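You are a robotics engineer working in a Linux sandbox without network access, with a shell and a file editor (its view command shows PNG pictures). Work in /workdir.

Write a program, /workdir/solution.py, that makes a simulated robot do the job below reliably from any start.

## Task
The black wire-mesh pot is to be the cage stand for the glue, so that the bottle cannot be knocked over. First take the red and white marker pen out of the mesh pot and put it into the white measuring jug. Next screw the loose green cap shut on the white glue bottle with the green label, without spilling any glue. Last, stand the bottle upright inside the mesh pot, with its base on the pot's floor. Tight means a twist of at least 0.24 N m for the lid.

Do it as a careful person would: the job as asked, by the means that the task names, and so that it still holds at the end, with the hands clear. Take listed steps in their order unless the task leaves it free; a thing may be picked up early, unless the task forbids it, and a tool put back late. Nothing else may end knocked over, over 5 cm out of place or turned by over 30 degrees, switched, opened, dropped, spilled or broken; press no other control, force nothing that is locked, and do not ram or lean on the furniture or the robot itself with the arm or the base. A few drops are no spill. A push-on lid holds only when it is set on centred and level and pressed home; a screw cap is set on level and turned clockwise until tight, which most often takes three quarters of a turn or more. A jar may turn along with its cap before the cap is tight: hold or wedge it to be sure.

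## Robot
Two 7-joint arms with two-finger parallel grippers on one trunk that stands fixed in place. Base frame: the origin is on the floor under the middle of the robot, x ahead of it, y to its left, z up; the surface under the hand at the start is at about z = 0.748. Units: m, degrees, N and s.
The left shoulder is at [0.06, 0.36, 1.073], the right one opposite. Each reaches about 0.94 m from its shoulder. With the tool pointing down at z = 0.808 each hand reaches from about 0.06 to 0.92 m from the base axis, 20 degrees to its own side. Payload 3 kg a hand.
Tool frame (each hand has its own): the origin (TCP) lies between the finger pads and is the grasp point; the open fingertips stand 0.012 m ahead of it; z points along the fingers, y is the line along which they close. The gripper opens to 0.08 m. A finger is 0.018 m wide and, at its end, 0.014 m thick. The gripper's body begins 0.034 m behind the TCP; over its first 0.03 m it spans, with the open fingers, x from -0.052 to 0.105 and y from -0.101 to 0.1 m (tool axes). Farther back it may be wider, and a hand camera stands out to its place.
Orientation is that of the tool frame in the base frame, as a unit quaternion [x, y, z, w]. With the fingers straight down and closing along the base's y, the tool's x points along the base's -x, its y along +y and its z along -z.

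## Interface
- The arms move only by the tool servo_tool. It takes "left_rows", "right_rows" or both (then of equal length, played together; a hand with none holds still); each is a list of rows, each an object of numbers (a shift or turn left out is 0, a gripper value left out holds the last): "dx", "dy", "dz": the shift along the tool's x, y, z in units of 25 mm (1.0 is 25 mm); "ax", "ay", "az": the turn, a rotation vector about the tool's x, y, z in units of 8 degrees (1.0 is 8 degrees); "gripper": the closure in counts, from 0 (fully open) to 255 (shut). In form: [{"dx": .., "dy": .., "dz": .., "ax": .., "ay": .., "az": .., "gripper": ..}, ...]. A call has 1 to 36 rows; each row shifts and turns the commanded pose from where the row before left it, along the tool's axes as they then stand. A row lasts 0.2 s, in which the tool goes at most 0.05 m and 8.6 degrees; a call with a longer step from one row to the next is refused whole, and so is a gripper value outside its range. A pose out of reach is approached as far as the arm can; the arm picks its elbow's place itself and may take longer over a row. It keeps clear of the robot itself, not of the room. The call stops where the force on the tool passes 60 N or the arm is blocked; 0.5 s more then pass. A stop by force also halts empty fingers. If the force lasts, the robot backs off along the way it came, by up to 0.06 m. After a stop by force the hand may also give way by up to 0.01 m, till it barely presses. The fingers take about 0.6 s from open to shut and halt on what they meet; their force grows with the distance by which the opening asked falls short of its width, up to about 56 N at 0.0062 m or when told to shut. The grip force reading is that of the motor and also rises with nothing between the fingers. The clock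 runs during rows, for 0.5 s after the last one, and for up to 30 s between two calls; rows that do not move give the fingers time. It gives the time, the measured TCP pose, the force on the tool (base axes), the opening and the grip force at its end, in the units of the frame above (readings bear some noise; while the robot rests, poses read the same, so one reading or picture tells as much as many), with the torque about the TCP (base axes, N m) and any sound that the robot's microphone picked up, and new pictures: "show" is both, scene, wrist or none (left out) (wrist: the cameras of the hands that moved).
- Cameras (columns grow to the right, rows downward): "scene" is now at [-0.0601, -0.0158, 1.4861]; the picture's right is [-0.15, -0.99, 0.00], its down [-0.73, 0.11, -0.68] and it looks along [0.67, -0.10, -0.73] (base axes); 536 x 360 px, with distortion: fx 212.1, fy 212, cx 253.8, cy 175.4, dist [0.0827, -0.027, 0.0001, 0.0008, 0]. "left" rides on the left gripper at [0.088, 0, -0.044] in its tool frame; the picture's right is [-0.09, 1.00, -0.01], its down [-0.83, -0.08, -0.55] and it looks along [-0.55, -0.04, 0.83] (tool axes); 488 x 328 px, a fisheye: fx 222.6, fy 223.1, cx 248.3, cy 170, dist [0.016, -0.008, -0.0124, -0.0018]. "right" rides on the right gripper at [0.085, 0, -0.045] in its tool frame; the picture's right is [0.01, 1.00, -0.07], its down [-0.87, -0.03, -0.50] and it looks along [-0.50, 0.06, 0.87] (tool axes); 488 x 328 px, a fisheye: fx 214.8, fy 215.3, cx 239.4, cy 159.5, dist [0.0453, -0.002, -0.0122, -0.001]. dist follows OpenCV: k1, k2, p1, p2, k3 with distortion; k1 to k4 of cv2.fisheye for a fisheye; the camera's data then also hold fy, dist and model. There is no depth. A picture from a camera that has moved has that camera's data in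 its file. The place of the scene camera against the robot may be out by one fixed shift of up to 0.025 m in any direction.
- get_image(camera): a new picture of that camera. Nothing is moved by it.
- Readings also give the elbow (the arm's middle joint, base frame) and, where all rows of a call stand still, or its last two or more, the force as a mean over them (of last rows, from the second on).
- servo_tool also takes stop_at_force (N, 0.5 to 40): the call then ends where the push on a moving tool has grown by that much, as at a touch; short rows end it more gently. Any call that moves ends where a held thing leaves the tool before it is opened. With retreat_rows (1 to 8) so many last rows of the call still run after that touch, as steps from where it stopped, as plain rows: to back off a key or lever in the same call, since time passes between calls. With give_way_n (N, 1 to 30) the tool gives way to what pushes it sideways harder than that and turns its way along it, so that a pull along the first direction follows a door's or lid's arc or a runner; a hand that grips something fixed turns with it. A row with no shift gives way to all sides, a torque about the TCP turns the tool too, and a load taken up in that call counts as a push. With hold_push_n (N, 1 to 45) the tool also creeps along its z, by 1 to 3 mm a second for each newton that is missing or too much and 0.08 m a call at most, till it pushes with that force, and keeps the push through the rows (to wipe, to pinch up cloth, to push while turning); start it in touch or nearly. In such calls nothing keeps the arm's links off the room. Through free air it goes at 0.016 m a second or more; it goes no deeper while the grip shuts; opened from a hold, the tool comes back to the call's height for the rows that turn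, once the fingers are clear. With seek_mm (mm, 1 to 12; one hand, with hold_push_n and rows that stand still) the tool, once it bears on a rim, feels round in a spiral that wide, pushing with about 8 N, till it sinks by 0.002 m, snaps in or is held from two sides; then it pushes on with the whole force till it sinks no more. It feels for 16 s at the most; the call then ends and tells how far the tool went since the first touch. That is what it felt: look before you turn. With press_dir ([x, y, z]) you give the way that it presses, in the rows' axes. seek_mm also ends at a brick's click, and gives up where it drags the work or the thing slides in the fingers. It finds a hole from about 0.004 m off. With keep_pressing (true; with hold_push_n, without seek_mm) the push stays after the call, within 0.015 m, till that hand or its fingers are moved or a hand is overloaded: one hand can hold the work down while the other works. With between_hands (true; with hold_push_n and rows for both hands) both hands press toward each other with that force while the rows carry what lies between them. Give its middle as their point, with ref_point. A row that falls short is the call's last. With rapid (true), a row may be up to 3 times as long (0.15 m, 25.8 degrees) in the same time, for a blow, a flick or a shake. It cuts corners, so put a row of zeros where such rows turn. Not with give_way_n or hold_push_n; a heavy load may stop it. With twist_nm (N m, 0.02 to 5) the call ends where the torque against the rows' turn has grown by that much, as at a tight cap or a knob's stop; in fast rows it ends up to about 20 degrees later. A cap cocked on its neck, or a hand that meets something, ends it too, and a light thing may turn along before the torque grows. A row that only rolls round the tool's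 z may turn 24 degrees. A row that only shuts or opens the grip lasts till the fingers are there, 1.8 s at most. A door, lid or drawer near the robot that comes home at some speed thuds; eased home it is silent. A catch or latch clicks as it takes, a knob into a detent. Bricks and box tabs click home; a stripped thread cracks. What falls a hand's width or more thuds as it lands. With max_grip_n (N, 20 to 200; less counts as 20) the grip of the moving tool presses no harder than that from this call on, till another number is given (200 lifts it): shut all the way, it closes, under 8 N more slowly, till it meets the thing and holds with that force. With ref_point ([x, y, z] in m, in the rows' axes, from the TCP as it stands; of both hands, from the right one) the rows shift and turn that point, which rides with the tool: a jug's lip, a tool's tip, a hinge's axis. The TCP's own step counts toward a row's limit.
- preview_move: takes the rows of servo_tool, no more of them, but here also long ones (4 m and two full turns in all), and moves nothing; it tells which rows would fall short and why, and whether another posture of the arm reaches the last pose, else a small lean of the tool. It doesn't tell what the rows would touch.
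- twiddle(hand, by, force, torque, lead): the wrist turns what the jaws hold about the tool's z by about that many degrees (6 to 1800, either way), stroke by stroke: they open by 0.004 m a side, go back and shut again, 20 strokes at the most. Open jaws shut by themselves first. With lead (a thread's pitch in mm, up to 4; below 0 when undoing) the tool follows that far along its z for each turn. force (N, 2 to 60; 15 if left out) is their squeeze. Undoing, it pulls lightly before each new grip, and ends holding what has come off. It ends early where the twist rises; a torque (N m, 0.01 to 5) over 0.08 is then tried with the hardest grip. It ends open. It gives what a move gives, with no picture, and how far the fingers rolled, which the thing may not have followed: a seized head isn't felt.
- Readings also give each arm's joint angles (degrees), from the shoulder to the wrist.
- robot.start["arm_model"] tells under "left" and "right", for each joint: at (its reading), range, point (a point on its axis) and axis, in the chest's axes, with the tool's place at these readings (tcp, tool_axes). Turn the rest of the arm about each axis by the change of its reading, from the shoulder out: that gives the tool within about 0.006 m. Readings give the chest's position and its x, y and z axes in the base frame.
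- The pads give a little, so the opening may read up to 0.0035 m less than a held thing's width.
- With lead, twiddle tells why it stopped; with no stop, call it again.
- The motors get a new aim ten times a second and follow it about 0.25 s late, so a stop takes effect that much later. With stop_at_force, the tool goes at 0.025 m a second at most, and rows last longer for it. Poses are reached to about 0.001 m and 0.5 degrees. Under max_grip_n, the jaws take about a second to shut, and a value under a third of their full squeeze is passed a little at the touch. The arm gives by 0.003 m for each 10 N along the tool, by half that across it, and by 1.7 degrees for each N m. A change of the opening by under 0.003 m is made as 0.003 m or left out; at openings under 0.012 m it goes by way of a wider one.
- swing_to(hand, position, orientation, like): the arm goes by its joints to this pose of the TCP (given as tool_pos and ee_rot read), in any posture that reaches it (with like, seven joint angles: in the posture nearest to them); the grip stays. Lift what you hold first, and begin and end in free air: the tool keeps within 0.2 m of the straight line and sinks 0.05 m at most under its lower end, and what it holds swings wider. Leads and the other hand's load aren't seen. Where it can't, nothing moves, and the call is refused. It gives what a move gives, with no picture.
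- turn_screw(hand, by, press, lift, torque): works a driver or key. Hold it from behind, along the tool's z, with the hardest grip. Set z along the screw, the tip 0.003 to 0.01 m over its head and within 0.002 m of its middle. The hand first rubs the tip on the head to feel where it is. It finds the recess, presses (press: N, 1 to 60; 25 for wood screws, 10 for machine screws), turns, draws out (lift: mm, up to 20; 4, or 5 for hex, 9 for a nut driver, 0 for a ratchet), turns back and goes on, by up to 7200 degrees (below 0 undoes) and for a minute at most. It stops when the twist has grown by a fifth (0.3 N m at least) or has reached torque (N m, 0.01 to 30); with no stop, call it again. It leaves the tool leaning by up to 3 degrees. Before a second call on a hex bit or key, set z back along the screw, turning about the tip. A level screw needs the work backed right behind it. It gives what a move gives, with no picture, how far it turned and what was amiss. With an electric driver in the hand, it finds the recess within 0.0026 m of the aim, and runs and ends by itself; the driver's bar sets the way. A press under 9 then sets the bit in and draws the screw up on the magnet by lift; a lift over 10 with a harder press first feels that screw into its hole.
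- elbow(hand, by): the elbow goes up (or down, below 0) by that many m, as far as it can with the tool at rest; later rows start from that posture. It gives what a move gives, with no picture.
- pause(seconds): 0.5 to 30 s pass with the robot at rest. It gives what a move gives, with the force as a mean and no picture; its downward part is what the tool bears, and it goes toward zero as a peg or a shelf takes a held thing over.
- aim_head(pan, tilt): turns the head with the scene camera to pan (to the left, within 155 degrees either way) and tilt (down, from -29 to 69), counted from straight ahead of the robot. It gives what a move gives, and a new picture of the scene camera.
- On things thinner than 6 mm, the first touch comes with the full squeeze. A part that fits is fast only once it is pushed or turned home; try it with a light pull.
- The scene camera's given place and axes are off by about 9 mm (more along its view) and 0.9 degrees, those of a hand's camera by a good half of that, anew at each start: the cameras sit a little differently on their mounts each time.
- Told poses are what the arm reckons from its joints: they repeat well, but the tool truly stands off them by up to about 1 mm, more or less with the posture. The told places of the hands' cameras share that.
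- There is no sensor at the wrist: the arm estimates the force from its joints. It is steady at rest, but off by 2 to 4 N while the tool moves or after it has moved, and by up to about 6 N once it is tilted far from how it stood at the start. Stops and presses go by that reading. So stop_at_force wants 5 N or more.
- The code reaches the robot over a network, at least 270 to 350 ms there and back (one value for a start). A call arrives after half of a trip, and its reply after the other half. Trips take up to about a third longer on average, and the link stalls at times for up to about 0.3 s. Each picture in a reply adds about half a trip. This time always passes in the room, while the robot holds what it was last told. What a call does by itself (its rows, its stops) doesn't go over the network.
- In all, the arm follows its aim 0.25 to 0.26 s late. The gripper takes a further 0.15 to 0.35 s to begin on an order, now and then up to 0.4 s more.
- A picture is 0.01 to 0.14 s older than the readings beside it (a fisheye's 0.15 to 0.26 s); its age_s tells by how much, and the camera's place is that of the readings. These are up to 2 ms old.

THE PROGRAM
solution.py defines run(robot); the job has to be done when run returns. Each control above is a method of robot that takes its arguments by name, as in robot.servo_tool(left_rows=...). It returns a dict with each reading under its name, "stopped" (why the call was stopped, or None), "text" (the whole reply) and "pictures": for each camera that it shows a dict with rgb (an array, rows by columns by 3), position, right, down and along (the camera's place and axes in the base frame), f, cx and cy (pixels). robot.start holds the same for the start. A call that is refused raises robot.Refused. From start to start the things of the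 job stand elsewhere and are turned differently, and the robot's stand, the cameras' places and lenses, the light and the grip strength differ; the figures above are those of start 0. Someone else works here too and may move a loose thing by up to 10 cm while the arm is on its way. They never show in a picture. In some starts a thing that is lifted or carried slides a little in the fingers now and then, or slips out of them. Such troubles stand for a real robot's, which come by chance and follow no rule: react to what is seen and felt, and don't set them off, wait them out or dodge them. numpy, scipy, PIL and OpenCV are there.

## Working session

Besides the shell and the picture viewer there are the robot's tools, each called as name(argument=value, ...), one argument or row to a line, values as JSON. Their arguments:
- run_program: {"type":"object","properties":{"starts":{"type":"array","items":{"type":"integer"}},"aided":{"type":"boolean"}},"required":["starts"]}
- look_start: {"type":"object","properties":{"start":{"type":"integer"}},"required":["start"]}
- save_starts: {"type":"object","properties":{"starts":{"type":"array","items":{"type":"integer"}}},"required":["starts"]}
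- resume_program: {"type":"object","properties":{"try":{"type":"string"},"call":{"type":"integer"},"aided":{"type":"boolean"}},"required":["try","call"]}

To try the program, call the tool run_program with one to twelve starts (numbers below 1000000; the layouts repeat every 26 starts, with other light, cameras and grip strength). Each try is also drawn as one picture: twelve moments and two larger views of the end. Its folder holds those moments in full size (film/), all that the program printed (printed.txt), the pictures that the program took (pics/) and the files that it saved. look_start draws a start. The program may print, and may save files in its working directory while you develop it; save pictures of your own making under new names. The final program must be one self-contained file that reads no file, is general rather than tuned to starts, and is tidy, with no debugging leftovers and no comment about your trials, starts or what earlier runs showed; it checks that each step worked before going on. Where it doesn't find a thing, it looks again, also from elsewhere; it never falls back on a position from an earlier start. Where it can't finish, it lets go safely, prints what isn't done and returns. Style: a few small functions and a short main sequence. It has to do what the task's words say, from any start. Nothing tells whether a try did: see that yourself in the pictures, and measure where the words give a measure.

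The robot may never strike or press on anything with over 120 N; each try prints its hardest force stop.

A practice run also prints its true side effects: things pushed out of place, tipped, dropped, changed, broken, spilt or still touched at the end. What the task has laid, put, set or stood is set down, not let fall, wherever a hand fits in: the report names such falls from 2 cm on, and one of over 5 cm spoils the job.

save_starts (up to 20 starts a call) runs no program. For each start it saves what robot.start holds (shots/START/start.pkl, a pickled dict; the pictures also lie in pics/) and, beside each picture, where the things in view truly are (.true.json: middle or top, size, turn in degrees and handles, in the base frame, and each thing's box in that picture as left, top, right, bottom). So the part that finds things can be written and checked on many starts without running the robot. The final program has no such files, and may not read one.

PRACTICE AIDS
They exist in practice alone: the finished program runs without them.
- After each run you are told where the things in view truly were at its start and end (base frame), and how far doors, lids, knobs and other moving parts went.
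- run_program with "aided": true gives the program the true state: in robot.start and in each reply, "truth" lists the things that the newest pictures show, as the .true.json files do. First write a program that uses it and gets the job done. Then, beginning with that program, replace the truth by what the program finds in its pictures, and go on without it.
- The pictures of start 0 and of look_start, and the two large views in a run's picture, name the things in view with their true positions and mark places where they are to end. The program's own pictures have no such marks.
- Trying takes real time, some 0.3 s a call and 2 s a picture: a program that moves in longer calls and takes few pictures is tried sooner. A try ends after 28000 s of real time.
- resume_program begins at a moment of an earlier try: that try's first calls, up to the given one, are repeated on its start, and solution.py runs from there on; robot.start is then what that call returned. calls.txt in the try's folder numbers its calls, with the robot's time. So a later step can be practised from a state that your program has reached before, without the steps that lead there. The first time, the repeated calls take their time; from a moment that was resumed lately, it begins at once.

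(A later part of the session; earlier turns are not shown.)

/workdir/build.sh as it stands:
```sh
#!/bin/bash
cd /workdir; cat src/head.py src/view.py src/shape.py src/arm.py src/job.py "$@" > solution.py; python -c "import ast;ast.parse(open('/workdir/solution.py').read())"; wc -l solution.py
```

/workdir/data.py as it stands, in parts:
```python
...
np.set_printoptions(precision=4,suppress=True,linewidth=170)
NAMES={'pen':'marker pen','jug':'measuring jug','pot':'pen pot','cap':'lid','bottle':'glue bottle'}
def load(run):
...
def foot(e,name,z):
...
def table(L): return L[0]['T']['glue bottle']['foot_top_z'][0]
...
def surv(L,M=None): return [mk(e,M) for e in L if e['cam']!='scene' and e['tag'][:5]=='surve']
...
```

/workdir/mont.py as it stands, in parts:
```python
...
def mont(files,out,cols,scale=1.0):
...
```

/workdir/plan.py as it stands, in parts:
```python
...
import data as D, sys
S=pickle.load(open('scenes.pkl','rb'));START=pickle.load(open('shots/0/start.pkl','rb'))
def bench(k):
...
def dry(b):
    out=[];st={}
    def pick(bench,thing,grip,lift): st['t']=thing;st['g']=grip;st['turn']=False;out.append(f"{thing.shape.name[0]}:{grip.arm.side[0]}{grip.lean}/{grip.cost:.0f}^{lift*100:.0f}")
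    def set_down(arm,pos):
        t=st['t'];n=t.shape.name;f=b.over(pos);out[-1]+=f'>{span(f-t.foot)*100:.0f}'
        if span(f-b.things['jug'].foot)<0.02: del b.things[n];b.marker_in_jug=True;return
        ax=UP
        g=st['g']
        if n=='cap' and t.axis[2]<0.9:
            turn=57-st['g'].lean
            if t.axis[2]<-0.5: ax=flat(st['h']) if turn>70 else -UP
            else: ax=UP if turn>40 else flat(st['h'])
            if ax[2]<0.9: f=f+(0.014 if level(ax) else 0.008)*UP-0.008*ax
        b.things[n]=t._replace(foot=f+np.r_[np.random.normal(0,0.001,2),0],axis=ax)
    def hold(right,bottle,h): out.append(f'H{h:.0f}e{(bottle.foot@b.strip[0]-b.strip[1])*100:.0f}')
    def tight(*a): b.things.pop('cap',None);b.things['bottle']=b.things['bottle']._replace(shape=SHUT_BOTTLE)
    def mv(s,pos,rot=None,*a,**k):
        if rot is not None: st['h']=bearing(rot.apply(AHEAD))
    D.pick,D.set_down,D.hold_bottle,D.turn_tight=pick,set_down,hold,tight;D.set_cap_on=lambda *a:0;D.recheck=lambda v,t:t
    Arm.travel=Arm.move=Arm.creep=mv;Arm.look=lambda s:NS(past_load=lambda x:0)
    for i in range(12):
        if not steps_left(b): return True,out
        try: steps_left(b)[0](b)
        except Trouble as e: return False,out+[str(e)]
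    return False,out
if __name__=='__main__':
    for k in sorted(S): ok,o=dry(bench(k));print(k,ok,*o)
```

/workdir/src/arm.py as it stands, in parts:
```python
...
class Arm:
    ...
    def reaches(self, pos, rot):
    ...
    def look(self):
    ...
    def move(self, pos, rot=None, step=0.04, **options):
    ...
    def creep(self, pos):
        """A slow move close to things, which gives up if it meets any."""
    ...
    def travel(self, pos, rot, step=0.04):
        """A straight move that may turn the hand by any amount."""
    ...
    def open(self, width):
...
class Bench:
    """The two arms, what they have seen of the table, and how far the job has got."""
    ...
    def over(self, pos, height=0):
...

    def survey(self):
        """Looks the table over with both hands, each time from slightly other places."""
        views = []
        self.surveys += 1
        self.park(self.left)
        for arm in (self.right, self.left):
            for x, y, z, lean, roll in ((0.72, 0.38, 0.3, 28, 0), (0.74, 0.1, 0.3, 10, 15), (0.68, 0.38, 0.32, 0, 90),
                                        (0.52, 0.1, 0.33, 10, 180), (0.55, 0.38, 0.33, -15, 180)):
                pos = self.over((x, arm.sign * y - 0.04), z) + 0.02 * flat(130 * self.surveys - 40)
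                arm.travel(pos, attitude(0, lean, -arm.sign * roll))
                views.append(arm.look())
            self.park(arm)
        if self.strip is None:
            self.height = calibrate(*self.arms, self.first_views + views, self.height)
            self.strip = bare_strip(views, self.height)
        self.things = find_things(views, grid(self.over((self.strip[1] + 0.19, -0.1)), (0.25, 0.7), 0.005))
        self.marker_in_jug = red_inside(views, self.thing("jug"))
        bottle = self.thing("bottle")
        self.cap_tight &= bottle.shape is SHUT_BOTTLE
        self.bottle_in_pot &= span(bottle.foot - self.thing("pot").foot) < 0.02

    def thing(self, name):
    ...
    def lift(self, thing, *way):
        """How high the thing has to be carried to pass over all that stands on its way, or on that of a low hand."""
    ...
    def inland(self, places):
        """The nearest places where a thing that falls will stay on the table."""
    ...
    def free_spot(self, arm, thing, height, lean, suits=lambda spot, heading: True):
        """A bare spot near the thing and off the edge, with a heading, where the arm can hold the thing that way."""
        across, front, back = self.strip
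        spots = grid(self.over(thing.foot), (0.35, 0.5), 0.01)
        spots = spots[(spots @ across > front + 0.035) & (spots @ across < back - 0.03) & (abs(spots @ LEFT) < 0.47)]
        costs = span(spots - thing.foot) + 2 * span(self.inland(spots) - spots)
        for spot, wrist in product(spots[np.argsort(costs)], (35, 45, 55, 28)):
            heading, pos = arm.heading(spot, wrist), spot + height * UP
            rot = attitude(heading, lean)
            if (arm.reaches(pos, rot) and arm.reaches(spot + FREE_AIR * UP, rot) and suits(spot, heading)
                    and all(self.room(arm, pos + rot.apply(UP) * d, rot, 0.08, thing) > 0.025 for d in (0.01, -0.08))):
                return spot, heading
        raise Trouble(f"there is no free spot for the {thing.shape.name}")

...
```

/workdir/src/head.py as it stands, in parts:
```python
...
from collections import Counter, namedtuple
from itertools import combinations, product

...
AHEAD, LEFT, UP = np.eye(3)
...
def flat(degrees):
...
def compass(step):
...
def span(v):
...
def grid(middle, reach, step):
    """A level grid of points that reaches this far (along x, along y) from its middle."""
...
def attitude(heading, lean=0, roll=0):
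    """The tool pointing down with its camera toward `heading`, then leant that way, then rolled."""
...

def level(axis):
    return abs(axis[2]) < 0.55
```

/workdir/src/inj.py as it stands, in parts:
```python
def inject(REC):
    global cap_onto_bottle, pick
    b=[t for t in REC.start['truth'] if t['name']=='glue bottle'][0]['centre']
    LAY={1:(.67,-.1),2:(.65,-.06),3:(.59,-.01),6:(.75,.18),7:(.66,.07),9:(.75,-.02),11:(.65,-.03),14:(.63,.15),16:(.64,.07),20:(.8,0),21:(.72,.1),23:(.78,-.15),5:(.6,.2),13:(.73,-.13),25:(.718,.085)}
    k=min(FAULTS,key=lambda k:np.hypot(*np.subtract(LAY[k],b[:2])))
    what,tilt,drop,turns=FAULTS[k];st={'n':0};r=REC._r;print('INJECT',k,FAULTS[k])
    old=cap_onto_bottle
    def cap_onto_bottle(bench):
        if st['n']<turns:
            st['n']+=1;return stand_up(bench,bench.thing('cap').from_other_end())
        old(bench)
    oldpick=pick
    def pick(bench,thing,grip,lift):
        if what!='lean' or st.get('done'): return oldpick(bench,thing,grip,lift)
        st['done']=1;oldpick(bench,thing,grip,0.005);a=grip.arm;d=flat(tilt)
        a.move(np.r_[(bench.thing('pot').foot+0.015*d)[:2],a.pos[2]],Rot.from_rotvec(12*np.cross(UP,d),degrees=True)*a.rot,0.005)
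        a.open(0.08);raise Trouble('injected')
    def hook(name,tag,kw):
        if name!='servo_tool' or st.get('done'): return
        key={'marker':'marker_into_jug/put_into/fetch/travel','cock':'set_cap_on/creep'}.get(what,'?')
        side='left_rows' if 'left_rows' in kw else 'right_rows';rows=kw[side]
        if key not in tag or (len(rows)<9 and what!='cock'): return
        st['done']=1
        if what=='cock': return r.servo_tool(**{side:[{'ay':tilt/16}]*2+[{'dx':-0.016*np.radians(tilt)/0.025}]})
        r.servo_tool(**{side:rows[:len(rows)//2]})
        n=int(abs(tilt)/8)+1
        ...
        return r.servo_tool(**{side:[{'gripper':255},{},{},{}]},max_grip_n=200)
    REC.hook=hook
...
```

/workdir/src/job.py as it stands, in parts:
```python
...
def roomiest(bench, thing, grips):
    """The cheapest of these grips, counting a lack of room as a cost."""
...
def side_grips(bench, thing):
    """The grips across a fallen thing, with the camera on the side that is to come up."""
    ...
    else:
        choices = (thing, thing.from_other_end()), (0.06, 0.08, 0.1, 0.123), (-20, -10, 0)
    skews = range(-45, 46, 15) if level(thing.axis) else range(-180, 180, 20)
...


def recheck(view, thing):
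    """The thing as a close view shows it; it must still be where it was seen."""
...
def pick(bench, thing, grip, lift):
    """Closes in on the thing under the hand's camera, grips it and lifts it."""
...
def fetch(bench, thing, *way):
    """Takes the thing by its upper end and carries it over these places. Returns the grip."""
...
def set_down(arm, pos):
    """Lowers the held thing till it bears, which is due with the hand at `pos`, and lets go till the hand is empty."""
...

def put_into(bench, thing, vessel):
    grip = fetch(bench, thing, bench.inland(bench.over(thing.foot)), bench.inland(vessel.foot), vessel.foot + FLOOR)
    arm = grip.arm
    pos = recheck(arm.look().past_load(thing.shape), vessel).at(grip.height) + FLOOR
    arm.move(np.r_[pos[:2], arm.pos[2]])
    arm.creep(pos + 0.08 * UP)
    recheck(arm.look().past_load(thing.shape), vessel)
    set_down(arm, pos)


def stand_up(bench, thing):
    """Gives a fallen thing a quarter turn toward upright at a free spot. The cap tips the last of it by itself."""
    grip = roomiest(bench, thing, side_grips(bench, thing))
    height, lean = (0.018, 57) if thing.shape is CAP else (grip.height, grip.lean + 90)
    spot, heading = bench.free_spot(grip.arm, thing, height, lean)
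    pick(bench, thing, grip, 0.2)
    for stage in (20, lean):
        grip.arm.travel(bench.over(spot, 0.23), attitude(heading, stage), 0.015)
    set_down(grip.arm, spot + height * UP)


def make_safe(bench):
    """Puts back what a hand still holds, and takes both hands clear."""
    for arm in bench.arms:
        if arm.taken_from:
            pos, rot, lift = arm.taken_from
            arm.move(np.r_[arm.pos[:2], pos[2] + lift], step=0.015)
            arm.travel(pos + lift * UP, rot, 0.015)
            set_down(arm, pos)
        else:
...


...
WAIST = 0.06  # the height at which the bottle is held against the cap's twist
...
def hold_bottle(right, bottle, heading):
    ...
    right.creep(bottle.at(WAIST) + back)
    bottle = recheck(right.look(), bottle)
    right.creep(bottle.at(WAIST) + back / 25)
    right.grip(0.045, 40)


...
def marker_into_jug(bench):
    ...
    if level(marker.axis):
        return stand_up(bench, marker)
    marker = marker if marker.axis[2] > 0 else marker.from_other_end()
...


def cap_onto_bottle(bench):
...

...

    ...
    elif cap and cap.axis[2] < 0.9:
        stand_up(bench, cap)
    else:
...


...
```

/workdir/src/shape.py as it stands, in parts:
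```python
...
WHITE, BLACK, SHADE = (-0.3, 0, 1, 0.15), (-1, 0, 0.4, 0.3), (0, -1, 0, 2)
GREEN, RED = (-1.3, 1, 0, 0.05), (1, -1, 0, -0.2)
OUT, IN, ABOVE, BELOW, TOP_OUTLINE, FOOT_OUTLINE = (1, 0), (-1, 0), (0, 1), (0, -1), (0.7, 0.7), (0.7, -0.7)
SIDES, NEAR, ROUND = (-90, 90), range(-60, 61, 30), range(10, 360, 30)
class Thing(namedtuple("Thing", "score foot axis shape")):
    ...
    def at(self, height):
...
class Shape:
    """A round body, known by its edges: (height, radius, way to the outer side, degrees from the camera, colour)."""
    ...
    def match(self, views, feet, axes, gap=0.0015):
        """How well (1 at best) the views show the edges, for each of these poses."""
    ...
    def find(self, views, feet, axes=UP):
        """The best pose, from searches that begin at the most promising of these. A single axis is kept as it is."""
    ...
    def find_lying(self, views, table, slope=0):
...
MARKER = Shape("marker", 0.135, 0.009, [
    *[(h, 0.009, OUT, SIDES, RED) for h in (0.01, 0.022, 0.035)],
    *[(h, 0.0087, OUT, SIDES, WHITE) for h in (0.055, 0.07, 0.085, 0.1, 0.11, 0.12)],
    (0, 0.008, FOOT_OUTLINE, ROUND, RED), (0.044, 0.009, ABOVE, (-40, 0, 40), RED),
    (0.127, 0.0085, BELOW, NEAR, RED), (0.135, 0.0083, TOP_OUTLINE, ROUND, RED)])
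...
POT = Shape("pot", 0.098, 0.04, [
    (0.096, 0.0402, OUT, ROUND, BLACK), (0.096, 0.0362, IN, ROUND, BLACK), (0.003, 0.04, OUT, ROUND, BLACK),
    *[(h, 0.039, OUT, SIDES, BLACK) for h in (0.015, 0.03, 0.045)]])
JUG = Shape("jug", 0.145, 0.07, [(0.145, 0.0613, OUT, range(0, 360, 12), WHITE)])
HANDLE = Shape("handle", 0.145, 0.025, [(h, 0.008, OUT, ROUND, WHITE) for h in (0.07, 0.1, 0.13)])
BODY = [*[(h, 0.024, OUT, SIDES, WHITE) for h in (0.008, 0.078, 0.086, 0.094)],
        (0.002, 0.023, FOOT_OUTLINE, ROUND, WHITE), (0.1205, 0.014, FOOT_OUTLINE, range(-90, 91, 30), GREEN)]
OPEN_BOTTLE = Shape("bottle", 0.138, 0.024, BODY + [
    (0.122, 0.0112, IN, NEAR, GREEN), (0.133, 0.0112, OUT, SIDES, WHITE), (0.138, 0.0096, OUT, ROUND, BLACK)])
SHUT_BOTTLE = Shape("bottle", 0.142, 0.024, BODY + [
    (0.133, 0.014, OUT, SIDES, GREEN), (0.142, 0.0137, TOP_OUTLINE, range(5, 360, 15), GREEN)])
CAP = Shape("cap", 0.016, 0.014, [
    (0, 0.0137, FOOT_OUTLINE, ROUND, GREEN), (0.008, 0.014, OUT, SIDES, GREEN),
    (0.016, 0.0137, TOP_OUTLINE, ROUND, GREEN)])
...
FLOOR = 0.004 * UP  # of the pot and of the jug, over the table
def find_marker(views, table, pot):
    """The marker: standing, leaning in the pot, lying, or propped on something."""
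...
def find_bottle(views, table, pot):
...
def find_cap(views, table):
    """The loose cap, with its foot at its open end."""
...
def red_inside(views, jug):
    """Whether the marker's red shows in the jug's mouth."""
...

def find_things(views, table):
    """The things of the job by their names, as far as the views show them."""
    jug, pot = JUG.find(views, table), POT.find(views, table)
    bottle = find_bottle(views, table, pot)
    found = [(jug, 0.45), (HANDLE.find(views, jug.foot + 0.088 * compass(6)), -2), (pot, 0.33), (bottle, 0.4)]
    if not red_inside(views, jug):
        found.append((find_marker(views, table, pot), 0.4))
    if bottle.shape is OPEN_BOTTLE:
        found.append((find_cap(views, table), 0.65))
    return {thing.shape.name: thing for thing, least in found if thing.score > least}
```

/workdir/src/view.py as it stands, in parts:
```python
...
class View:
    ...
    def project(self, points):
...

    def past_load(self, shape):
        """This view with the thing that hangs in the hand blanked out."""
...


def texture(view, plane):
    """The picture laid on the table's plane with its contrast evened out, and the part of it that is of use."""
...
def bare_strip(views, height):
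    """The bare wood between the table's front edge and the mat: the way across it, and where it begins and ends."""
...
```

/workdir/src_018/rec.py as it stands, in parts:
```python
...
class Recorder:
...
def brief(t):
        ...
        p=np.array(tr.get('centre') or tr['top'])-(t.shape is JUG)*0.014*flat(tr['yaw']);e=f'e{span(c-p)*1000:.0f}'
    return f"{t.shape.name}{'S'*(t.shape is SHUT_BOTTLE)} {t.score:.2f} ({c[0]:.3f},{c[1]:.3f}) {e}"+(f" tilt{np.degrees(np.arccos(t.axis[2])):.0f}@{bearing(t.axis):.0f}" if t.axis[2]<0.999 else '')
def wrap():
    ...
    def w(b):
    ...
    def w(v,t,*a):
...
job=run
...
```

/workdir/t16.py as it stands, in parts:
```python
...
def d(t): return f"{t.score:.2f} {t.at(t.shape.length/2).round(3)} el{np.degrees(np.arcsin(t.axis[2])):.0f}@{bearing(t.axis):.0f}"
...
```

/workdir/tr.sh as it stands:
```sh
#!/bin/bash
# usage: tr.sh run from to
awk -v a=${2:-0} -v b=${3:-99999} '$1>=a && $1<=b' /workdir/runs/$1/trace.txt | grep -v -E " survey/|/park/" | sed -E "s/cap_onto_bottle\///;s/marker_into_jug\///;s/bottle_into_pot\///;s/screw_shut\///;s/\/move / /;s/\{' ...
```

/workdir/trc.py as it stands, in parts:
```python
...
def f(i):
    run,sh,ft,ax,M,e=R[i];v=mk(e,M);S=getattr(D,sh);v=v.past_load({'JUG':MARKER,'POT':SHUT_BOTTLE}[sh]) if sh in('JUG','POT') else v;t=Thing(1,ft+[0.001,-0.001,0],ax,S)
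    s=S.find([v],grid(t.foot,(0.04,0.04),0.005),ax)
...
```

View /workdir/v/a.png

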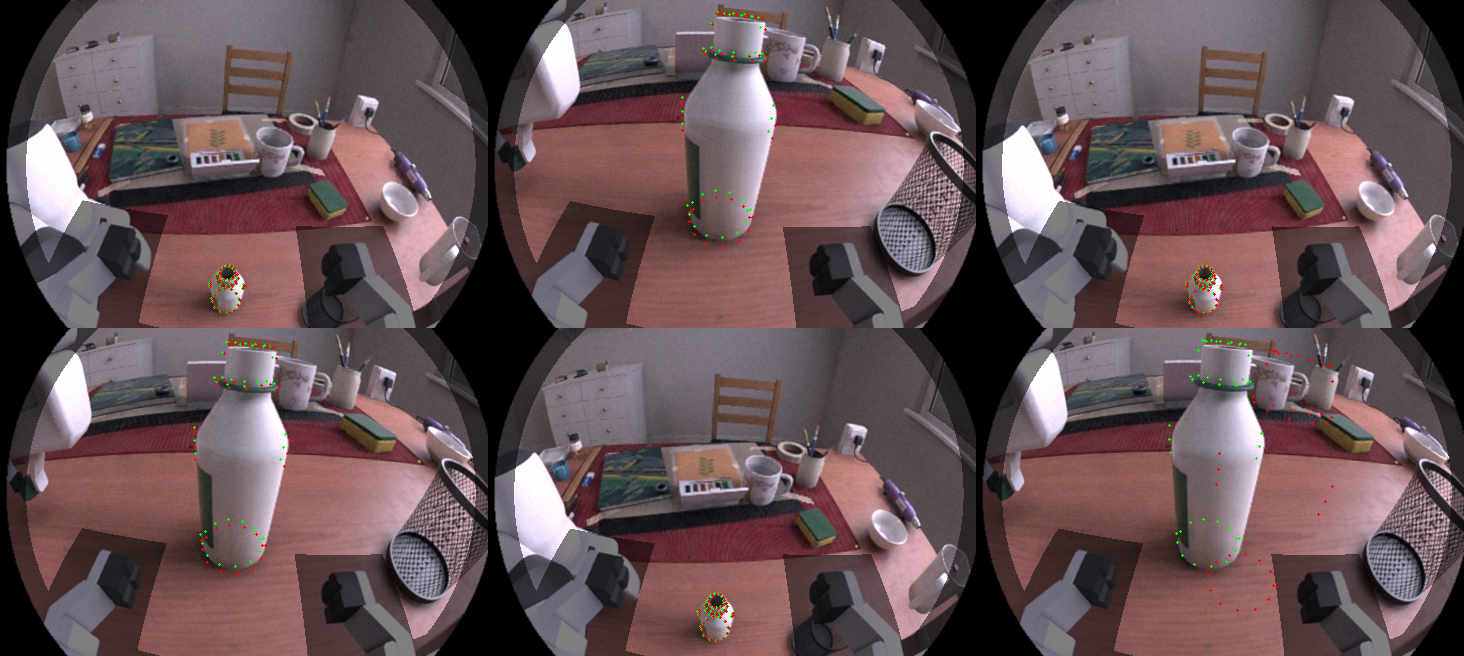

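```bash
cd /workdir && python mkrc.py && cat > t18.py <<'E'
from trc import *
side=[i for i,r in enumerate(R) if 'hold_bottle' in r[5]['tag'] and r[5]['state']['right_tool_pos'][2]<0.9]
old=D.OPEN_BOTTLE
def g(a):
    name,ed=a
    D.OPEN_BOTTLE=D.SHUT_BOTTLE=Shape('bottle',0.138,0.024,ed) if ed else old
    O=[f(i) for i in side]
    A=np.array([o[3:] for o in O]);return name,len(A),'score',np.percentile(A[:,0],[0,5,50]).round(2),'err',np.percentile(A[:,1],[50,90,100]).round(1),'margin',np.percentile(A[:,0]-A[:,2],[0,5,50]).round(2),'false',np.percentile(A[:,2],[50,90,100]).round(2)
W=[(h,0.024,OUT,SIDES,WHITE) for h in (0.008,0.078,0.086,0.094)]
for r in map(g,dict(old=None,a=W+[(0.002,0.023,FOOT_OUTLINE,ROUND,WHITE)],b=W+[(0.002,0.023,FOOT_OUTLINE,range(5,360,15),WHITE)],c=W).items()): print(*r)
E
python t18.py; for s in 3 21; do ./tr.sh 019_start$s 60 260 | grep -E "SURVEY|GRIP|stand_up/(travel|set_down/touch)" | cut -c1-230; done; ./tr.sh 019_start14 130 420 | grep -E "SURVEY|GRIP|stand_up/(travel|set_down/touch)| T .*cap|left the" | cut -c1-230
```

```text
549
old 35 score [0.17 0.19 0.57] err [2.  5.2 9.4] margin [-0.22 -0.06  0.47] false [0.12 0.22 0.42]
a 35 score [0.42 0.44 0.57] err [2.  2.9 3.2] margin [-0.27 -0.23  0.28] false [0.31 0.65 0.76]
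b 35 score [0.29 0.36 0.48] err [1.8 2.6 3. ] margin [-0.32 -0.27  0.24] false [0.23 0.49 0.72]
c 35 score [0.54 0.66 0.84] err [3.9 5.5 6.2] margin [-0.05 -0.01  0.34] false [0.47 0.73 0.8 ]
94 SURVEY 0.7418 False ['jug 0.68 (0.648,-0.429) e2','pot 0.59 (0.600,-0.191) e2','bottle 0.54 (0.590,-0.014) e1','marker 0.53 (0.714,-0.347) e1 tilt71@-12','cap 0.87 (0.670,0.213) e1']
94 GRIP ('right',13,-20,0.123,-3)
103 245.0 stand_up/travel r  [0.7311,0.0961,0.9713] w 0.0157 43.7 F [1.0,-1.3,-2.0] Mz 0.19 0.03 q [40,51,-5,59,-15,60,-116]  
104 247.6 stand_up/travel r  [0.7324,0.096,0.9709] w 0.0157 43.7 F [0.7,-0.1,-1.9] Mz 0.07 -0.07 q [69,54,-39,78,-57,42,-67]  
106 254.9 stand_up/set_down/touch r [0.7319,0.0962,0.871] w 0.0157 44.2 F [1.9,0.6,-1.3] Mz 0.08 -0.08 q [67,65,-38,73,-58,41,-60] STOP 11 force on the tool changed by as much as was  
107 256.3 stand_up/set_down/touch r [0.7319,0.0967,0.871] w 0.0157 44.0 F [1.7,0.1,-1.2] Mz 0.17 -0.05 q [67,65,-37,73,-58,41,-60] STOP 3 force on the tool changed by as much as was a 
157 SURVEY 0.7418 False ['jug 0.69 (0.647,-0.431) e3','pot 0.60 (0.600,-0.190) e2','bottle 0.56 (0.591,-0.014) e1','marker 0.86 (0.710,0.155) e1 tilt84@122']
157 GRIP ('left',-13,-20,0.1,138)
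167 397.3 stand_up/travel l  [0.7409,0.169,0.9702] w 0.0157 43.7 F [-2.3,-1.3,-1.1] Mz 0.08 0.04 q [3,35,12,84,8,62,-100]  
168 400.1 stand_up/travel l  [0.7859,0.1581,0.9724] w 0.0157 43.8 F [-2.8,0.5,-0.1] Mz -0.02 0.06 q [10,35,8,88,-24,43,-128]  
169 402.7 stand_up/travel l  [0.7869,0.1573,0.9715] w 0.0157 43.5 F [-0.6,0.5,0.3] Mz -0.16 0.11 q [47,37,-33,99,-102,27,-42]  
171 411.2 stand_up/set_down/touch l [0.7858,0.1563,0.8423] w 0.0157 43.8 F [-0.2,1.8,1.8] Mz 0.08 0.05 q [44,51,-29,93,-108,30,-28] STOP 12 force on the tool changed by as much as was a 
172 412.5 stand_up/set_down/touch l [0.7859,0.1564,0.8423] w 0.0157 44.0 F [-0.6,2.2,1.8] Mz -0.04 0.04 q [44,51,-29,93,-108,30,-28] STOP 3 force on the tool changed by as much as was as 
223 SURVEY 0.7418 False ['jug 0.68 (0.647,-0.431) e2','pot 0.62 (0.600,-0.190) e1','bottle 0.55 (0.590,-0.015) e1','marker 0.52 (0.793,0.157) e3','cap 0.87 (0.669,0.216) e1']
92 SURVEY 0.7463 False ['jug 0.65 (0.716,-0.326) e1','pot 0.56 (0.672,-0.098) e1','bottle 0.73 (0.723,0.105) e0','marker 0.50 (0.852,-0.286) e38 tilt90@168','cap 0.89 (0.738,0.266) e1']
138 SURVEY 0.7463 False ['jug 0.66 (0.717,-0.325) e2','pot 0.55 (0.672,-0.098) e1','bottle 0.74 (0.723,0.105) e0','marker 0.42 (1.046,-0.035) e336 tilt70@93','cap 0.89 (0.738,0.266) e1']
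184 SURVEY 0.7463 False ['jug 0.68 (0.716,-0.325) e1','pot 0.55 (0.672,-0.098) e1','bottle 0.71 (0.723,0.105) e0','marker 0.42 (0.925,0.571) e857 tilt107@-94','cap 0.90 (0.738,0.266) e1']
231 SURVEY 0.7463 False ['jug 0.61 (0.717,-0.325) e2','pot 0.54 (0.673,-0.099) e1','bottle 0.73 (0.722,0.104) e1','marker 0.43 (1.040,-0.023) e341 tilt70@85','cap 0.89 (0.737,0.266) e1']
166 SURVEY 0.7455 True ['jug 0.70 (0.727,-0.374) e1','pot 0.57 (0.773,-0.050) e0','bottle 0.71 (0.632,0.153) e2','cap 0.89 (0.696,0.313) e1']
166 GRIP ('left',-4,-20,0.008,4)
173    T {'cap': ([0.696,0.313,0.752],-71.0,0)}
174 344.8 stand_up/pick/pick l  [0.6962,0.3124,0.8479] w 0.0 33.4 F [1.1,-0.2,-0.7] Mz 0.01 0.15 q [4,43,0,86,2,71,-177] STOP 5 held thing left the tool; the commanded pose i 
174    T {'cap': ([0.679,0.315,0.752],-100.0,180)}
222 SURVEY 0.7455 True ['jug 0.71 (0.727,-0.374) e1','pot 0.56 (0.773,-0.051) e1','bottle 0.72 (0.632,0.153) e1','cap 0.89 (0.679,0.314) e1 tilt180@-180']
222 GRIP ('left',-5,-20,0.008,184)
231    T {'cap': ([0.68,0.315,0.948],-102.0,180)}
232 455.5 stand_up/travel l  [0.699,0.3492,0.9687] w 0.0262 42.5 F [0.5,-0.1,0.3] Mz 0.09 0.24 q [-16,21,14,108,19,50,-93]  
232    T {'cap': ([0.699,0.349,0.956],-180.0,179)}
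233 458.9 stand_up/travel l  [0.7202,0.3833,0.9753] w 0.0262 43.1 F [0.4,-0.3,-0.3] Mz 0.06 0.18 q [-12,19,11,114,-25,32,-133]  
233    T {'cap': ([0.726,0.388,0.965],110.0,140)}
234 461.1 stand_up/travel l  [0.7184,0.3837,0.9755] w 0.0262 42.9 F [1.5,-2.8,-0.5] Mz -0.03 0.13 q [11,18,-13,118,-109,22,-50]  
234    T {'cap': ([0.728,0.39,0.971],117.0,103)}
235    T {'cap': ([0.73,0.392,0.795],117.0,103)}
236    T {'cap': ([0.73,0.391,0.79],117.0,103)}
237 474.1 stand_up/set_down/touch l [0.7199,0.3848,0.7631] w 0.0262 42.7 F [2.4,-0.8,1.2] Mz 0.13 0.11 q [8,44,-7,108,-131,32,-21] STOP 14 force on the tool changed by as much as was a 
237    T {'cap': ([0.73,0.391,0.759],117.0,103)}
238 475.5 stand_up/set_down/touch l [0.7192,0.3843,0.7632] w 0.0262 43.3 F [2.1,-1.8,1.5] Mz 0.13 0.14 q [8,44,-7,108,-131,32,-21] STOP 3 force on the tool changed by as much as was as 
238    T {'cap': ([0.729,0.391,0.759],117.0,103)}
239    T {'cap': ([0.723,0.392,0.758],119.0,90)}
287 SURVEY 0.7455 True ['jug 0.68 (0.727,-0.375) e0','pot 0.56 (0.772,-0.050) e1','bottle 0.71 (0.631,0.153) e1','cap 0.87 (0.723,0.391) e1 tilt89@29']
287 GRIP ('left',1,0,0.134,15)
347 SURVEY 0.7455 True ['jug 0.70 (0.728,-0.374) e1','pot 0.57 (0.773,-0.051) e1','bottle 0.65 (0.721,0.153) e2','cap 0.87 (0.724,0.391) e2 tilt91@29']
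347 GRIP ('left',-4,-20,0.008,27)
354    T {'cap': ([0.724,0.391,0.758],119.0,90)}
355    T {'cap': ([0.722,0.392,0.956],119.0,90)}
356 710.5 cap_onto_bottle/stand_up/travel l  [0.7168,0.3868,0.9755] w 0.0264 42.3 F [0.1,-2.5,-1.1] Mz 0.09 0.14 q [11,19,-13,114,-15,32,-131]  
356    T {'cap': ([0.72,0.39,0.964],126.0,49)}
357 712.7 cap_onto_bottle/stand_up/travel l  [0.7168,0.3866,0.9751] w 0.0264 42.4 F [2.8,-2.7,1.2] Mz 0.32 0.11 q [50,28,-56,118,-89,13,-52]  
357    T {'cap': ([0.725,0.394,0.969],124.0,12)}
358 714.5 cap_onto_bottle/stand_up/set_down/creep l [0.717,0.3864,0.9471] w 0.0167 0.0 F [3.1,-2.4,1.7] Mz 0.12 0.13 q [49,32,-55,117,-94,12,-44] STOP 6 held thing left the tool; the command
358    T {'cap': ([0.558,0.266,0.698],124.0,63)}
404 SURVEY 0.7455 True ['jug 0.69 (0.727,-0.375) e0','pot 0.55 (0.773,-0.051) e1','bottle 0.62 (0.721,0.153) e2']
```

```bash
cd /workdir && ./tr.sh 019_start3 95 112 | grep -E " T |grip|RECH" | cut -c1-200; python - <<'E'
from t16 import *
L=load('runs/019_start3')
for e in L:
    if 96<e['n']<112: print(e['n'],e['T']['marker pen'])
L=load('runs/019_start21');M=L[0]['cal'];z=M['z'];ims=[]
for sv in (1,2,3):
    V=surv([e for e in L if e['sv']==sv],M);c=np.array([0.815,-0.279,z])
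    t=MARKER.find_lying(V,grid(c,(0.011,0.011),0.005));print(d(t),[round(MARKER.match([v],t.foot[None],t.axis)[0],2) for v in V])
    if sv<3:
      for v in V[:5]:
        p=v.project(c);ims.append(cv2.getRectSubPix(v.picture['rgb'][...,::-1].copy(),(140,140),tuple(map(float,p))))
mont(ims,'v/a.png',5,2)
E
```

```text
97 RECHECK marker 0.80 (0.716,-0.348) e3 tilt71@-12
99 RECHECK marker 0.71 (0.715,-0.347) e2 tilt71@-12
101 234.4 stand_up/pick/pick/grip/shut r [0.7664,-0.3586,0.7998] w 0.0157 43.1 F [0.3,-1.0,-0.4] Mz 0.12 0.13 q [0,48,0,87,0,45,-183]  
101    T {'marker': ([0.711,-0.363,0.772],-177.0,138),'jug': ([0.637,-0.418,0.814],132.0,0)}
102    T {'marker': ([0.713,-0.36,0.967],-179.0,138),'jug': ([0.637,-0.418,0.815],132.0,0)}
103    T {'marker': ([0.694,0.109,0.922],158.0,126)}
104    T {'marker': ([0.745,0.091,0.91],-9.0,86)}
105    T {'marker': ([0.744,0.091,0.833],-10.0,86)}
106    T {'marker': ([0.744,0.091,0.81],-14.0,86)}
107    T {'marker': ([0.744,0.091,0.81],-17.0,86)}
108    T {'marker': ([0.74,0.098,0.809],-45.0,78)}
109    T {'marker': ([0.71,0.154,0.759],-57.0,20),'cap': ([0.669,0.217,0.75],-101.0,0)}
97 {'name': 'marker pen', 'centre': [0.713, -0.347, 0.773], 'size': [0.135, 0.02, 0.018], 'yaw': 168.0, 'tilt': 140, 'foot_top_z': [0.737, 0.808]}
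99 {'name': 'marker pen', 'centre': [0.713, -0.347, 0.773], 'size': [0.135, 0.02, 0.018], 'yaw': 168.0, 'tilt': 140, 'foot_top_z': [0.737, 0.808]}
0.41 [ 0.819 -0.279  0.757] el0@-13 [np.float64(0.28), np.float64(0.59), np.float64(0.08), np.float64(0.0), np.float64(-0.24), np.float64(0.0), np.float64(0.58), np.float64(0.0), np.float64(0.0), np.float64(0.0)]
0.40 [ 0.821 -0.279  0.757] el0@-13 [np.float64(0.36), np.float64(0.6), np.float64(0.04), np.float64(0.45), np.float64(-0.35), np.float64(0.0), np.float64(0.51), np.float64(0.0), np.float64(0.0), np.float64(0.0)]
0.33 [ 0.818 -0.278  0.758] el0@-13 [np.float64(0.26), np.float64(0.64), np.float64(-0.0), np.float64(0.0), np.float64(-0.41), np.float64(0.0), np.float64(0.57), np.float64(0.0), np.float64(0.0), np.float64(0.0)]
```

View /workdir/v/a.png

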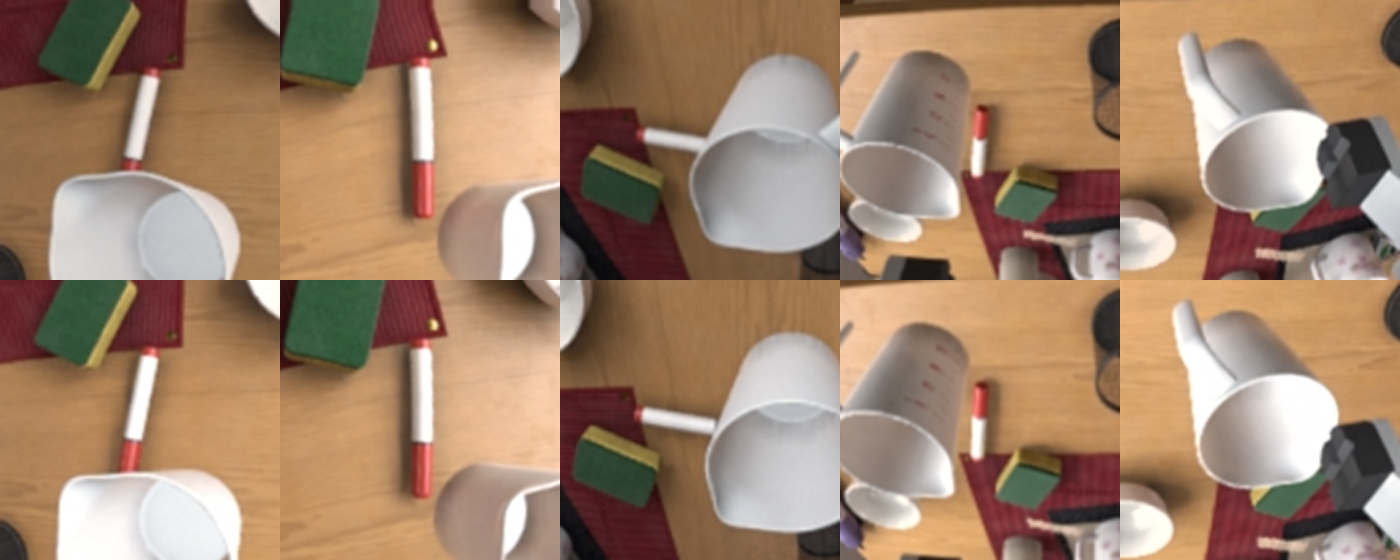

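```bash
cd /workdir && python - <<'E'
s=open('src/head.py').read()
s=s.replace("from itertools","from copy import copy\nfrom itertools")
s=s.replace('''def level(axis):''','''def level(axis):''')
open('src/head.py','w').write(s)

s=open('src/view.py').read()
a=s.index("    def past_load");b=s.index("def texture")
s=s[:a]+'''    def without(self, top, length, radius):
        """This view with an upright cylinder blanked out, so that what it hides does not count."""
        rims = np.vstack([top - depth * UP + radius * compass(20) for depth in (0, length)])
        view = copy(self)
        view.image = cv2.fillConvexPoly(self.image.copy(), cv2.convexHull(np.int32(self.project(rims))), 0)
        return view


'''+s[b:]
open('src/view.py','w').write(s)

s=open('src/shape.py').read()
s=s.replace('''BODY = [*[(h, 0.024, OUT, SIDES, WHITE) for h in (0.008, 0.078, 0.086, 0.094)],
        (0.002, 0.023, FOOT_OUTLINE, ROUND, WHITE), (0.1205, 0.014, FOOT_OUTLINE, range(-90, 91, 30), GREEN)]
OPEN_BOTTLE = Shape("bottle", 0.138, 0.024, BODY + [
    (0.122,''','''BODY = [(0.002, 0.023, FOOT_OUTLINE, ROUND, WHITE),
        *[(h, 0.024, OUT, SIDES, WHITE) for h in (0.008, 0.078, 0.086, 0.094)]]
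COLLAR = [(0.1205, 0.014, FOOT_OUTLINE, range(-90, 91, 30), GREEN)]
BOTTLE_BODY = Shape("bottle", 0.138, 0.024, BODY)
OPEN_BOTTLE = Shape("bottle", 0.138, 0.024, BODY + COLLAR + [
    (0.122,''').replace("0.142, 0.024, BODY + [","0.142, 0.024, BODY + COLLAR + [")
a=s.index("def find_things")
s=s[:a]+'''def find_things(views, table):
    """The things of the job by their names, as far as the views show them."""
    jug = JUG.find(views, table)
    past_jug = [view.without(jug.at(JUG.length), JUG.length, 0.056) for view in views]
    pot = POT.find(past_jug, table)
    bottle = find_bottle(past_jug, table, pot)
    found = [(jug, 0.45), (HANDLE.find(views, jug.foot + 0.088 * compass(6)), -2), (pot, 0.33), (bottle, 0.4)]
    if not red_inside(views, jug):
        found.append((find_marker(past_jug, table, pot), 0.4))
    if bottle.shape is OPEN_BOTTLE:
        found.append((find_cap(past_jug, table), 0.65))
    return {thing.shape.name: thing for thing, least in found if thing.score > least}
'''
open('src/shape.py','w').write(s)

s=open('src/arm.py').read()
s=s.replace("find_things(views, grid(self.over((self.strip[1] + 0.19, -0.1)), (0.25, 0.7), 0.005))","find_things(views, self.table(0, 0.36, 0.7, 0.005))")
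s=s.replace('''    def survey(self):''','''    def table(self, near, far, aside, step):
        """A grid on the table, between these distances from its front edge and this far to either side."""
        across, front, _ = self.strip
        spots = grid([front + (near + far) / 2, 0, self.height], ((far - near) / 2, aside), step)
        return spots @ np.array([across, np.cross(UP, across), UP])

    def survey(self):''')
s=s.replace('''        across, front, back = self.strip
        spots = grid(self.over(thing.foot), (0.35, 0.5), 0.01)
        spots = spots[(spots @ across > front + 0.035) & (spots @ across < back - 0.03) & (abs(spots @ LEFT) < 0.47)]
''','''        across, front, back = self.strip
        spots = grid(self.over(thing.foot), (0.35, 0.6), 0.01)
        spots = spots[(spots @ across > front + 0.035) & (spots @ across < back - 0.03) & (abs(spots @ LEFT) < 0.47)]
''')
open('src/arm.py','w').write(s)

s=open('src/job.py').read()
a=s.index("def put_into");b=s.index("def make_safe")
s=s[:a]+'''def put_into(bench, thing, vessel):
    def middle():
        view = arm.look().without(arm.pos - 0.02 * UP, grip.height - 0.012, thing.shape.radius + 0.002)
        return recheck(view, vessel).at(grip.height) + FLOOR

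    grip = fetch(bench, thing, bench.inland(bench.over(thing.foot)), bench.inland(vessel.foot), vessel.foot + FLOOR)
    arm = grip.arm
    pos = middle()
    arm.move(np.r_[pos[:2], arm.pos[2]])
    arm.creep(pos + 0.08 * UP)
    set_down(arm, (pos + middle()) / 2)


def stand_up(bench, thing, taker):
    """Gives a fallen thing a quarter turn toward upright, at a free spot that the arm which needs it can reach."""
    def suits(spot, _):
        return all(a.reaches(spot + 0.24 * UP, attitude(a.heading(spot), 10)) for a in (arm, taker))

    grip = roomiest(bench, thing, side_grips(bench, thing))
    arm = grip.arm
    height, lean = (0.018, 57) if thing.shape is CAP else (grip.height, grip.lean + 90)
    spot, heading = bench.free_spot(arm, thing, height, lean, suits)
    pick(bench, thing, grip, max(bench.lift(thing, grip.pos, spot), height + 0.015))
    for stage in (10, lean):
        arm.travel(np.r_[spot[:2], arm.pos[2]], attitude(heading, stage), 0.015)
    set_down(arm, spot + height * UP)


'''+s[b:]
s=s.replace("stand_up(bench, marker)","stand_up(bench, marker, bench.right)").replace("stand_up(bench, cap)","stand_up(bench, cap, bench.left)")
s=s.replace("bottle = recheck(right.look(), bottle)\n    right.creep(bottle.at(WAIST) + back / 25)","bottle = recheck(right.look(), bottle._replace(shape=BOTTLE_BODY))\n    right.creep(bottle.at(WAIST) + back / 25)")
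open('src/job.py','w').write(s)
E
sed -i 's/NS(past_load=lambda x:0)/NS(without=lambda *x:0)/' plan.py
sed -i "s/v=v.past_load({'JUG':MARKER,'POT':SHUT_BOTTLE}\[sh\])/v=v.without(v.arm.pos-0.02*UP,0.12,{'JUG':0.011,'POT':0.026}[sh])/" trc.py
sed -i 's/from_other_end())$/from_other_end(),bench.left)/' src/inj.py
python - <<'E'
import pickle,numpy as np
S=pickle.load(open('/workdir/scenes.pkl','rb'))
for n in('jug','pot','bottle','cap'):
    A=np.array([(s['things'][n][1]@s['strip'][0]-s['strip'][1],s['things'][n][1]@np.cross([0,0,1],s['strip'][0])) for s in S.values()]);print(n,A.min(0).round(2),A.max(0).round(2))
E
cat > tsv.py <<'E'
# regression of find_things over logged surveys
from data import *
from multiprocessing import Pool
TN={'marker':'marker pen','jug':'measuring jug','pot':'pen pot','cap':'lid','bottle':'glue bottle'}
def f(a):
    run,svs=a.split(':');L=load('runs/'+run);M=L[0]['cal'];o=[]
    b=Bench(NS(start=pickle.load(open('shots/0/start.pkl','rb'))));b.height=M['z'];b.strip=bare_strip(surv([e for e in L if e['sv']==0],M),b.height)
    for sv in svs.split(','):
        V=surv([e for e in L if e['sv']==int(sv)],M);T=V[-1].e['T'];r=[]
        for n,t in find_things(V,b.table(0,0.36,0.7,0.005)).items():
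            if n not in TN: continue
            tr=T[TN[n]];p=np.array(tr.get('centre') or tr['top'])-(n=='jug')*0.014*flat(tr['yaw'])
            r.append(f"{n}{'S'*(t.shape is SHUT_BOTTLE)} {t.score:.2f} e{span(t.at(t.shape.length/2)-p)*1000:.0f}"+(f" t{np.degrees(np.arccos(t.axis[2])):.0f}" if t.axis[2]<0.999 else ''))
        o.append(f"{run}:{sv} "+' | '.join(r))
    return '\n'.join(o)
if __name__=='__main__':
    cv2.setNumThreads(1)
    for r in Pool(2).imap(f,sys.argv[1:]): print(r,flush=True)
E
time python tsv.py 019_start21:0,1,2,3 019_start11:0,1,2,3 019_start3:1,2,3 018_start11:1,2 017_start26:1 017_start22:0,1 019_start25:0 019_start2:1 019_start6:1 019_start14:1 019_start23:1 019_start7:1 017_start15:0,1
```

```text
jug [ 0.05 -0.59] [ 0.18 -0.15]
pot [ 0.03 -0.45] [0.22 0.07]
bottle [ 0.02 -0.15] [0.23 0.23]
cap [0.1 0.2] [0.12 0.29]
019_start21:0 jug 0.68 e1 | pot 0.50 e1 | bottle 0.71 e0 | marker 0.86 e1 | cap 0.90 e1
019_start21:1 jug 0.65 e1 | pot 0.56 e1 | bottle 0.73 e0 | marker 0.73 e4 t90 | cap 0.89 e1
019_start21:2 jug 0.66 e2 | pot 0.56 e1 | bottle 0.74 e0 | marker 0.69 e4 t89 | cap 0.89 e1
019_start21:3 jug 0.68 e1 | pot 0.55 e1 | bottle 0.71 e0 | marker 0.72 e3 t90 | cap 0.90 e1
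019_start11:0 jug 0.73 e1 | pot 0.51 e1 | bottle 0.75 e1 | marker 0.47 e2 | cap 0.90 e2
019_start11:1 jug 0.69 e1 | pot 0.53 e1 | bottle 0.69 e1 | cap 0.90 e2
019_start11:2 jug 0.69 e1 | pot 0.50 e1 | bottle 0.69 e1 | marker 0.52 e4 | cap 0.90 e2
019_start11:3 jug 0.72 e1 | pot 0.53 e1 | bottle 0.72 e1 | marker 0.47 e2 | cap 0.90 e2
019_start3:1 jug 0.68 e2 | pot 0.59 e2 | bottle 0.54 e1 | marker 0.71 e1 t70 | cap 0.87 e1
019_start3:2 jug 0.69 e3 | pot 0.60 e2 | bottle 0.56 e1 | marker 0.86 e1 t84
019_start3:3 jug 0.68 e2 | pot 0.62 e1 | bottle 0.55 e1 | marker 0.52 e3 | cap 0.87 e1
018_start11:1 jug 0.68 e0 | pot 0.53 e1 | bottle 0.66 e1 | marker 0.58 e0 t22 | cap 0.90 e1
018_start11:2 jug 0.70 e1 | pot 0.54 e1 | bottle 0.71 e1 | marker 0.63 e1 t21 | cap 0.90 e2
017_start26:1 jug 0.73 e2 | pot 0.56 e2 | bottle 0.71 e1 | cap 0.89 e0
017_start22:0 jug 0.74 e1 | pot 0.59 e1 | bottle 0.77 e1 | marker 0.68 e2 | cap 0.91 e1
017_start22:1 jug 0.77 e1 | pot 0.61 e1 | bottle 0.78 e0 | cap 0.90 e1
019_start25:0 jug 0.75 e4 | pot 0.59 e1 | bottle 0.58 e1 | marker 0.59 e2 | cap 0.89 e1
019_start2:1 jug 0.61 e3 | pot 0.57 e1 | bottle 0.51 e1 | marker 0.72 e1 t24 | cap 0.87 e1
019_start6:1 jug 0.68 e2 | pot 0.56 e2 | bottle 0.76 e2 | marker 0.74 e2 t24 | cap 0.86 e1
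019_start14:1 jug 0.68 e1 | pot 0.56 e1 | bottle 0.71 e1 | marker 0.48 e2 t22 | cap 0.89 e1
019_start23:1 jug 0.76 e1 | pot 0.57 e1 | bottle 0.73 e2 | marker 0.75 e1 t21 | cap 0.91 e1
019_start7:1 jug 0.73 e2 | pot 0.58 e1 | bottle 0.66 e1 | marker 0.81 e1 t90 | cap 0.90 e1
017_start15:0 jug 0.69 e1 | pot 0.50 e1 | bottle 0.65 e0 | marker 0.59 e1 | cap 0.88 e1
017_start15:1 jug 0.68 e1 | pot 0.49 e1 | bottle 0.66 e0 | marker 0.51 e1 | cap 0.87 e1
real	3m4.008s
user	5m52.890s
sys	0m3.445s
```

```bash
cd /workdir && cat > t19.py <<'E'
from t16 import *
def prep(run,sv):
    L=load('runs/'+run);M=L[0]['cal']
    b=Bench(NS(start=pickle.load(open('shots/0/start.pkl','rb'))));b.height=M['z'];b.strip=bare_strip(surv([e for e in L if e['sv']==0],M),b.height)
    V=surv([e for e in L if e['sv']==sv],M);table=b.table(0,0.36,0.7,0.005);jug=JUG.find(V,table)
    return b,V,[v.without(jug.at(JUG.length),JUG.length,0.056) for v in V],table
if __name__=='__main__':
    b,V,W,table=prep('019_start3',2)
    print([round(w.image[...,3].sum()/v.image[...,3].sum(),2) for v,w in zip(V,W)])
    P=table.reshape(-1,3);s=CAP.match(W,P,UP,0.003);k=np.argsort(-s)[:12];print(np.c_[P[k],s[k]]);print(d(CAP.find(W,table)),d(find_cap(W,table)))
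    b,V,W,table=prep('019_start11',1);print(V[-1].e['T']['marker pen']);c=np.array(V[-1].e['T']['marker pen']['centre'])
    pot=POT.find(W,table);print(d(find_marker(W,grid(pot.foot,(0.03,0.03),0.005),pot)))
    mont([cv2.getRectSubPix(v.picture['rgb'][...,::-1].copy(),(120,120),tuple(map(float,v.project(c)))) for v in V],'v/a.png',5,2)
E
python t19.py
```

```text
[np.float32(0.94), np.float32(0.96), np.float32(0.93), np.float32(0.96), np.float32(0.95), np.float32(1.0), np.float32(0.97), np.float32(0.99), np.float32(0.98), np.float32(1.0)]
[[ 0.6268 -0.1878  0.7418  0.3753]
 [ 0.6274 -0.1828  0.7418  0.3695]
 [ 0.9081  0.2159  0.7418  0.3579]
 [ 0.6138 -0.2114  0.7418  0.3565]
 [ 0.6194 -0.207   0.7418  0.3487]
 [ 0.9087  0.2209  0.7418  0.3314]
 [ 0.6188 -0.212   0.7418  0.3286]
 [ 0.625  -0.2027  0.7418  0.3283]
 [ 0.6712  0.2148  0.7418  0.3276]
 [ 0.5834 -0.2127  0.7418  0.3264]
 [ 0.5977 -0.2195  0.7418  0.3261]
 [ 0.6256 -0.1977  0.7418  0.3238]]
0.43 [0.669 0.217 0.75 ] el90@0 0.43 [0.669 0.217 0.75 ] el90@0
{'name': 'marker pen', 'centre': [0.799, -0.158, 0.828], 'size': [0.135, 0.02, 0.018], 'yaw': 103.0, 'tilt': 90, 'foot_top_z': [0.76, 0.895]}
0.38 [ 0.8   -0.157  0.825] el90@0
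```

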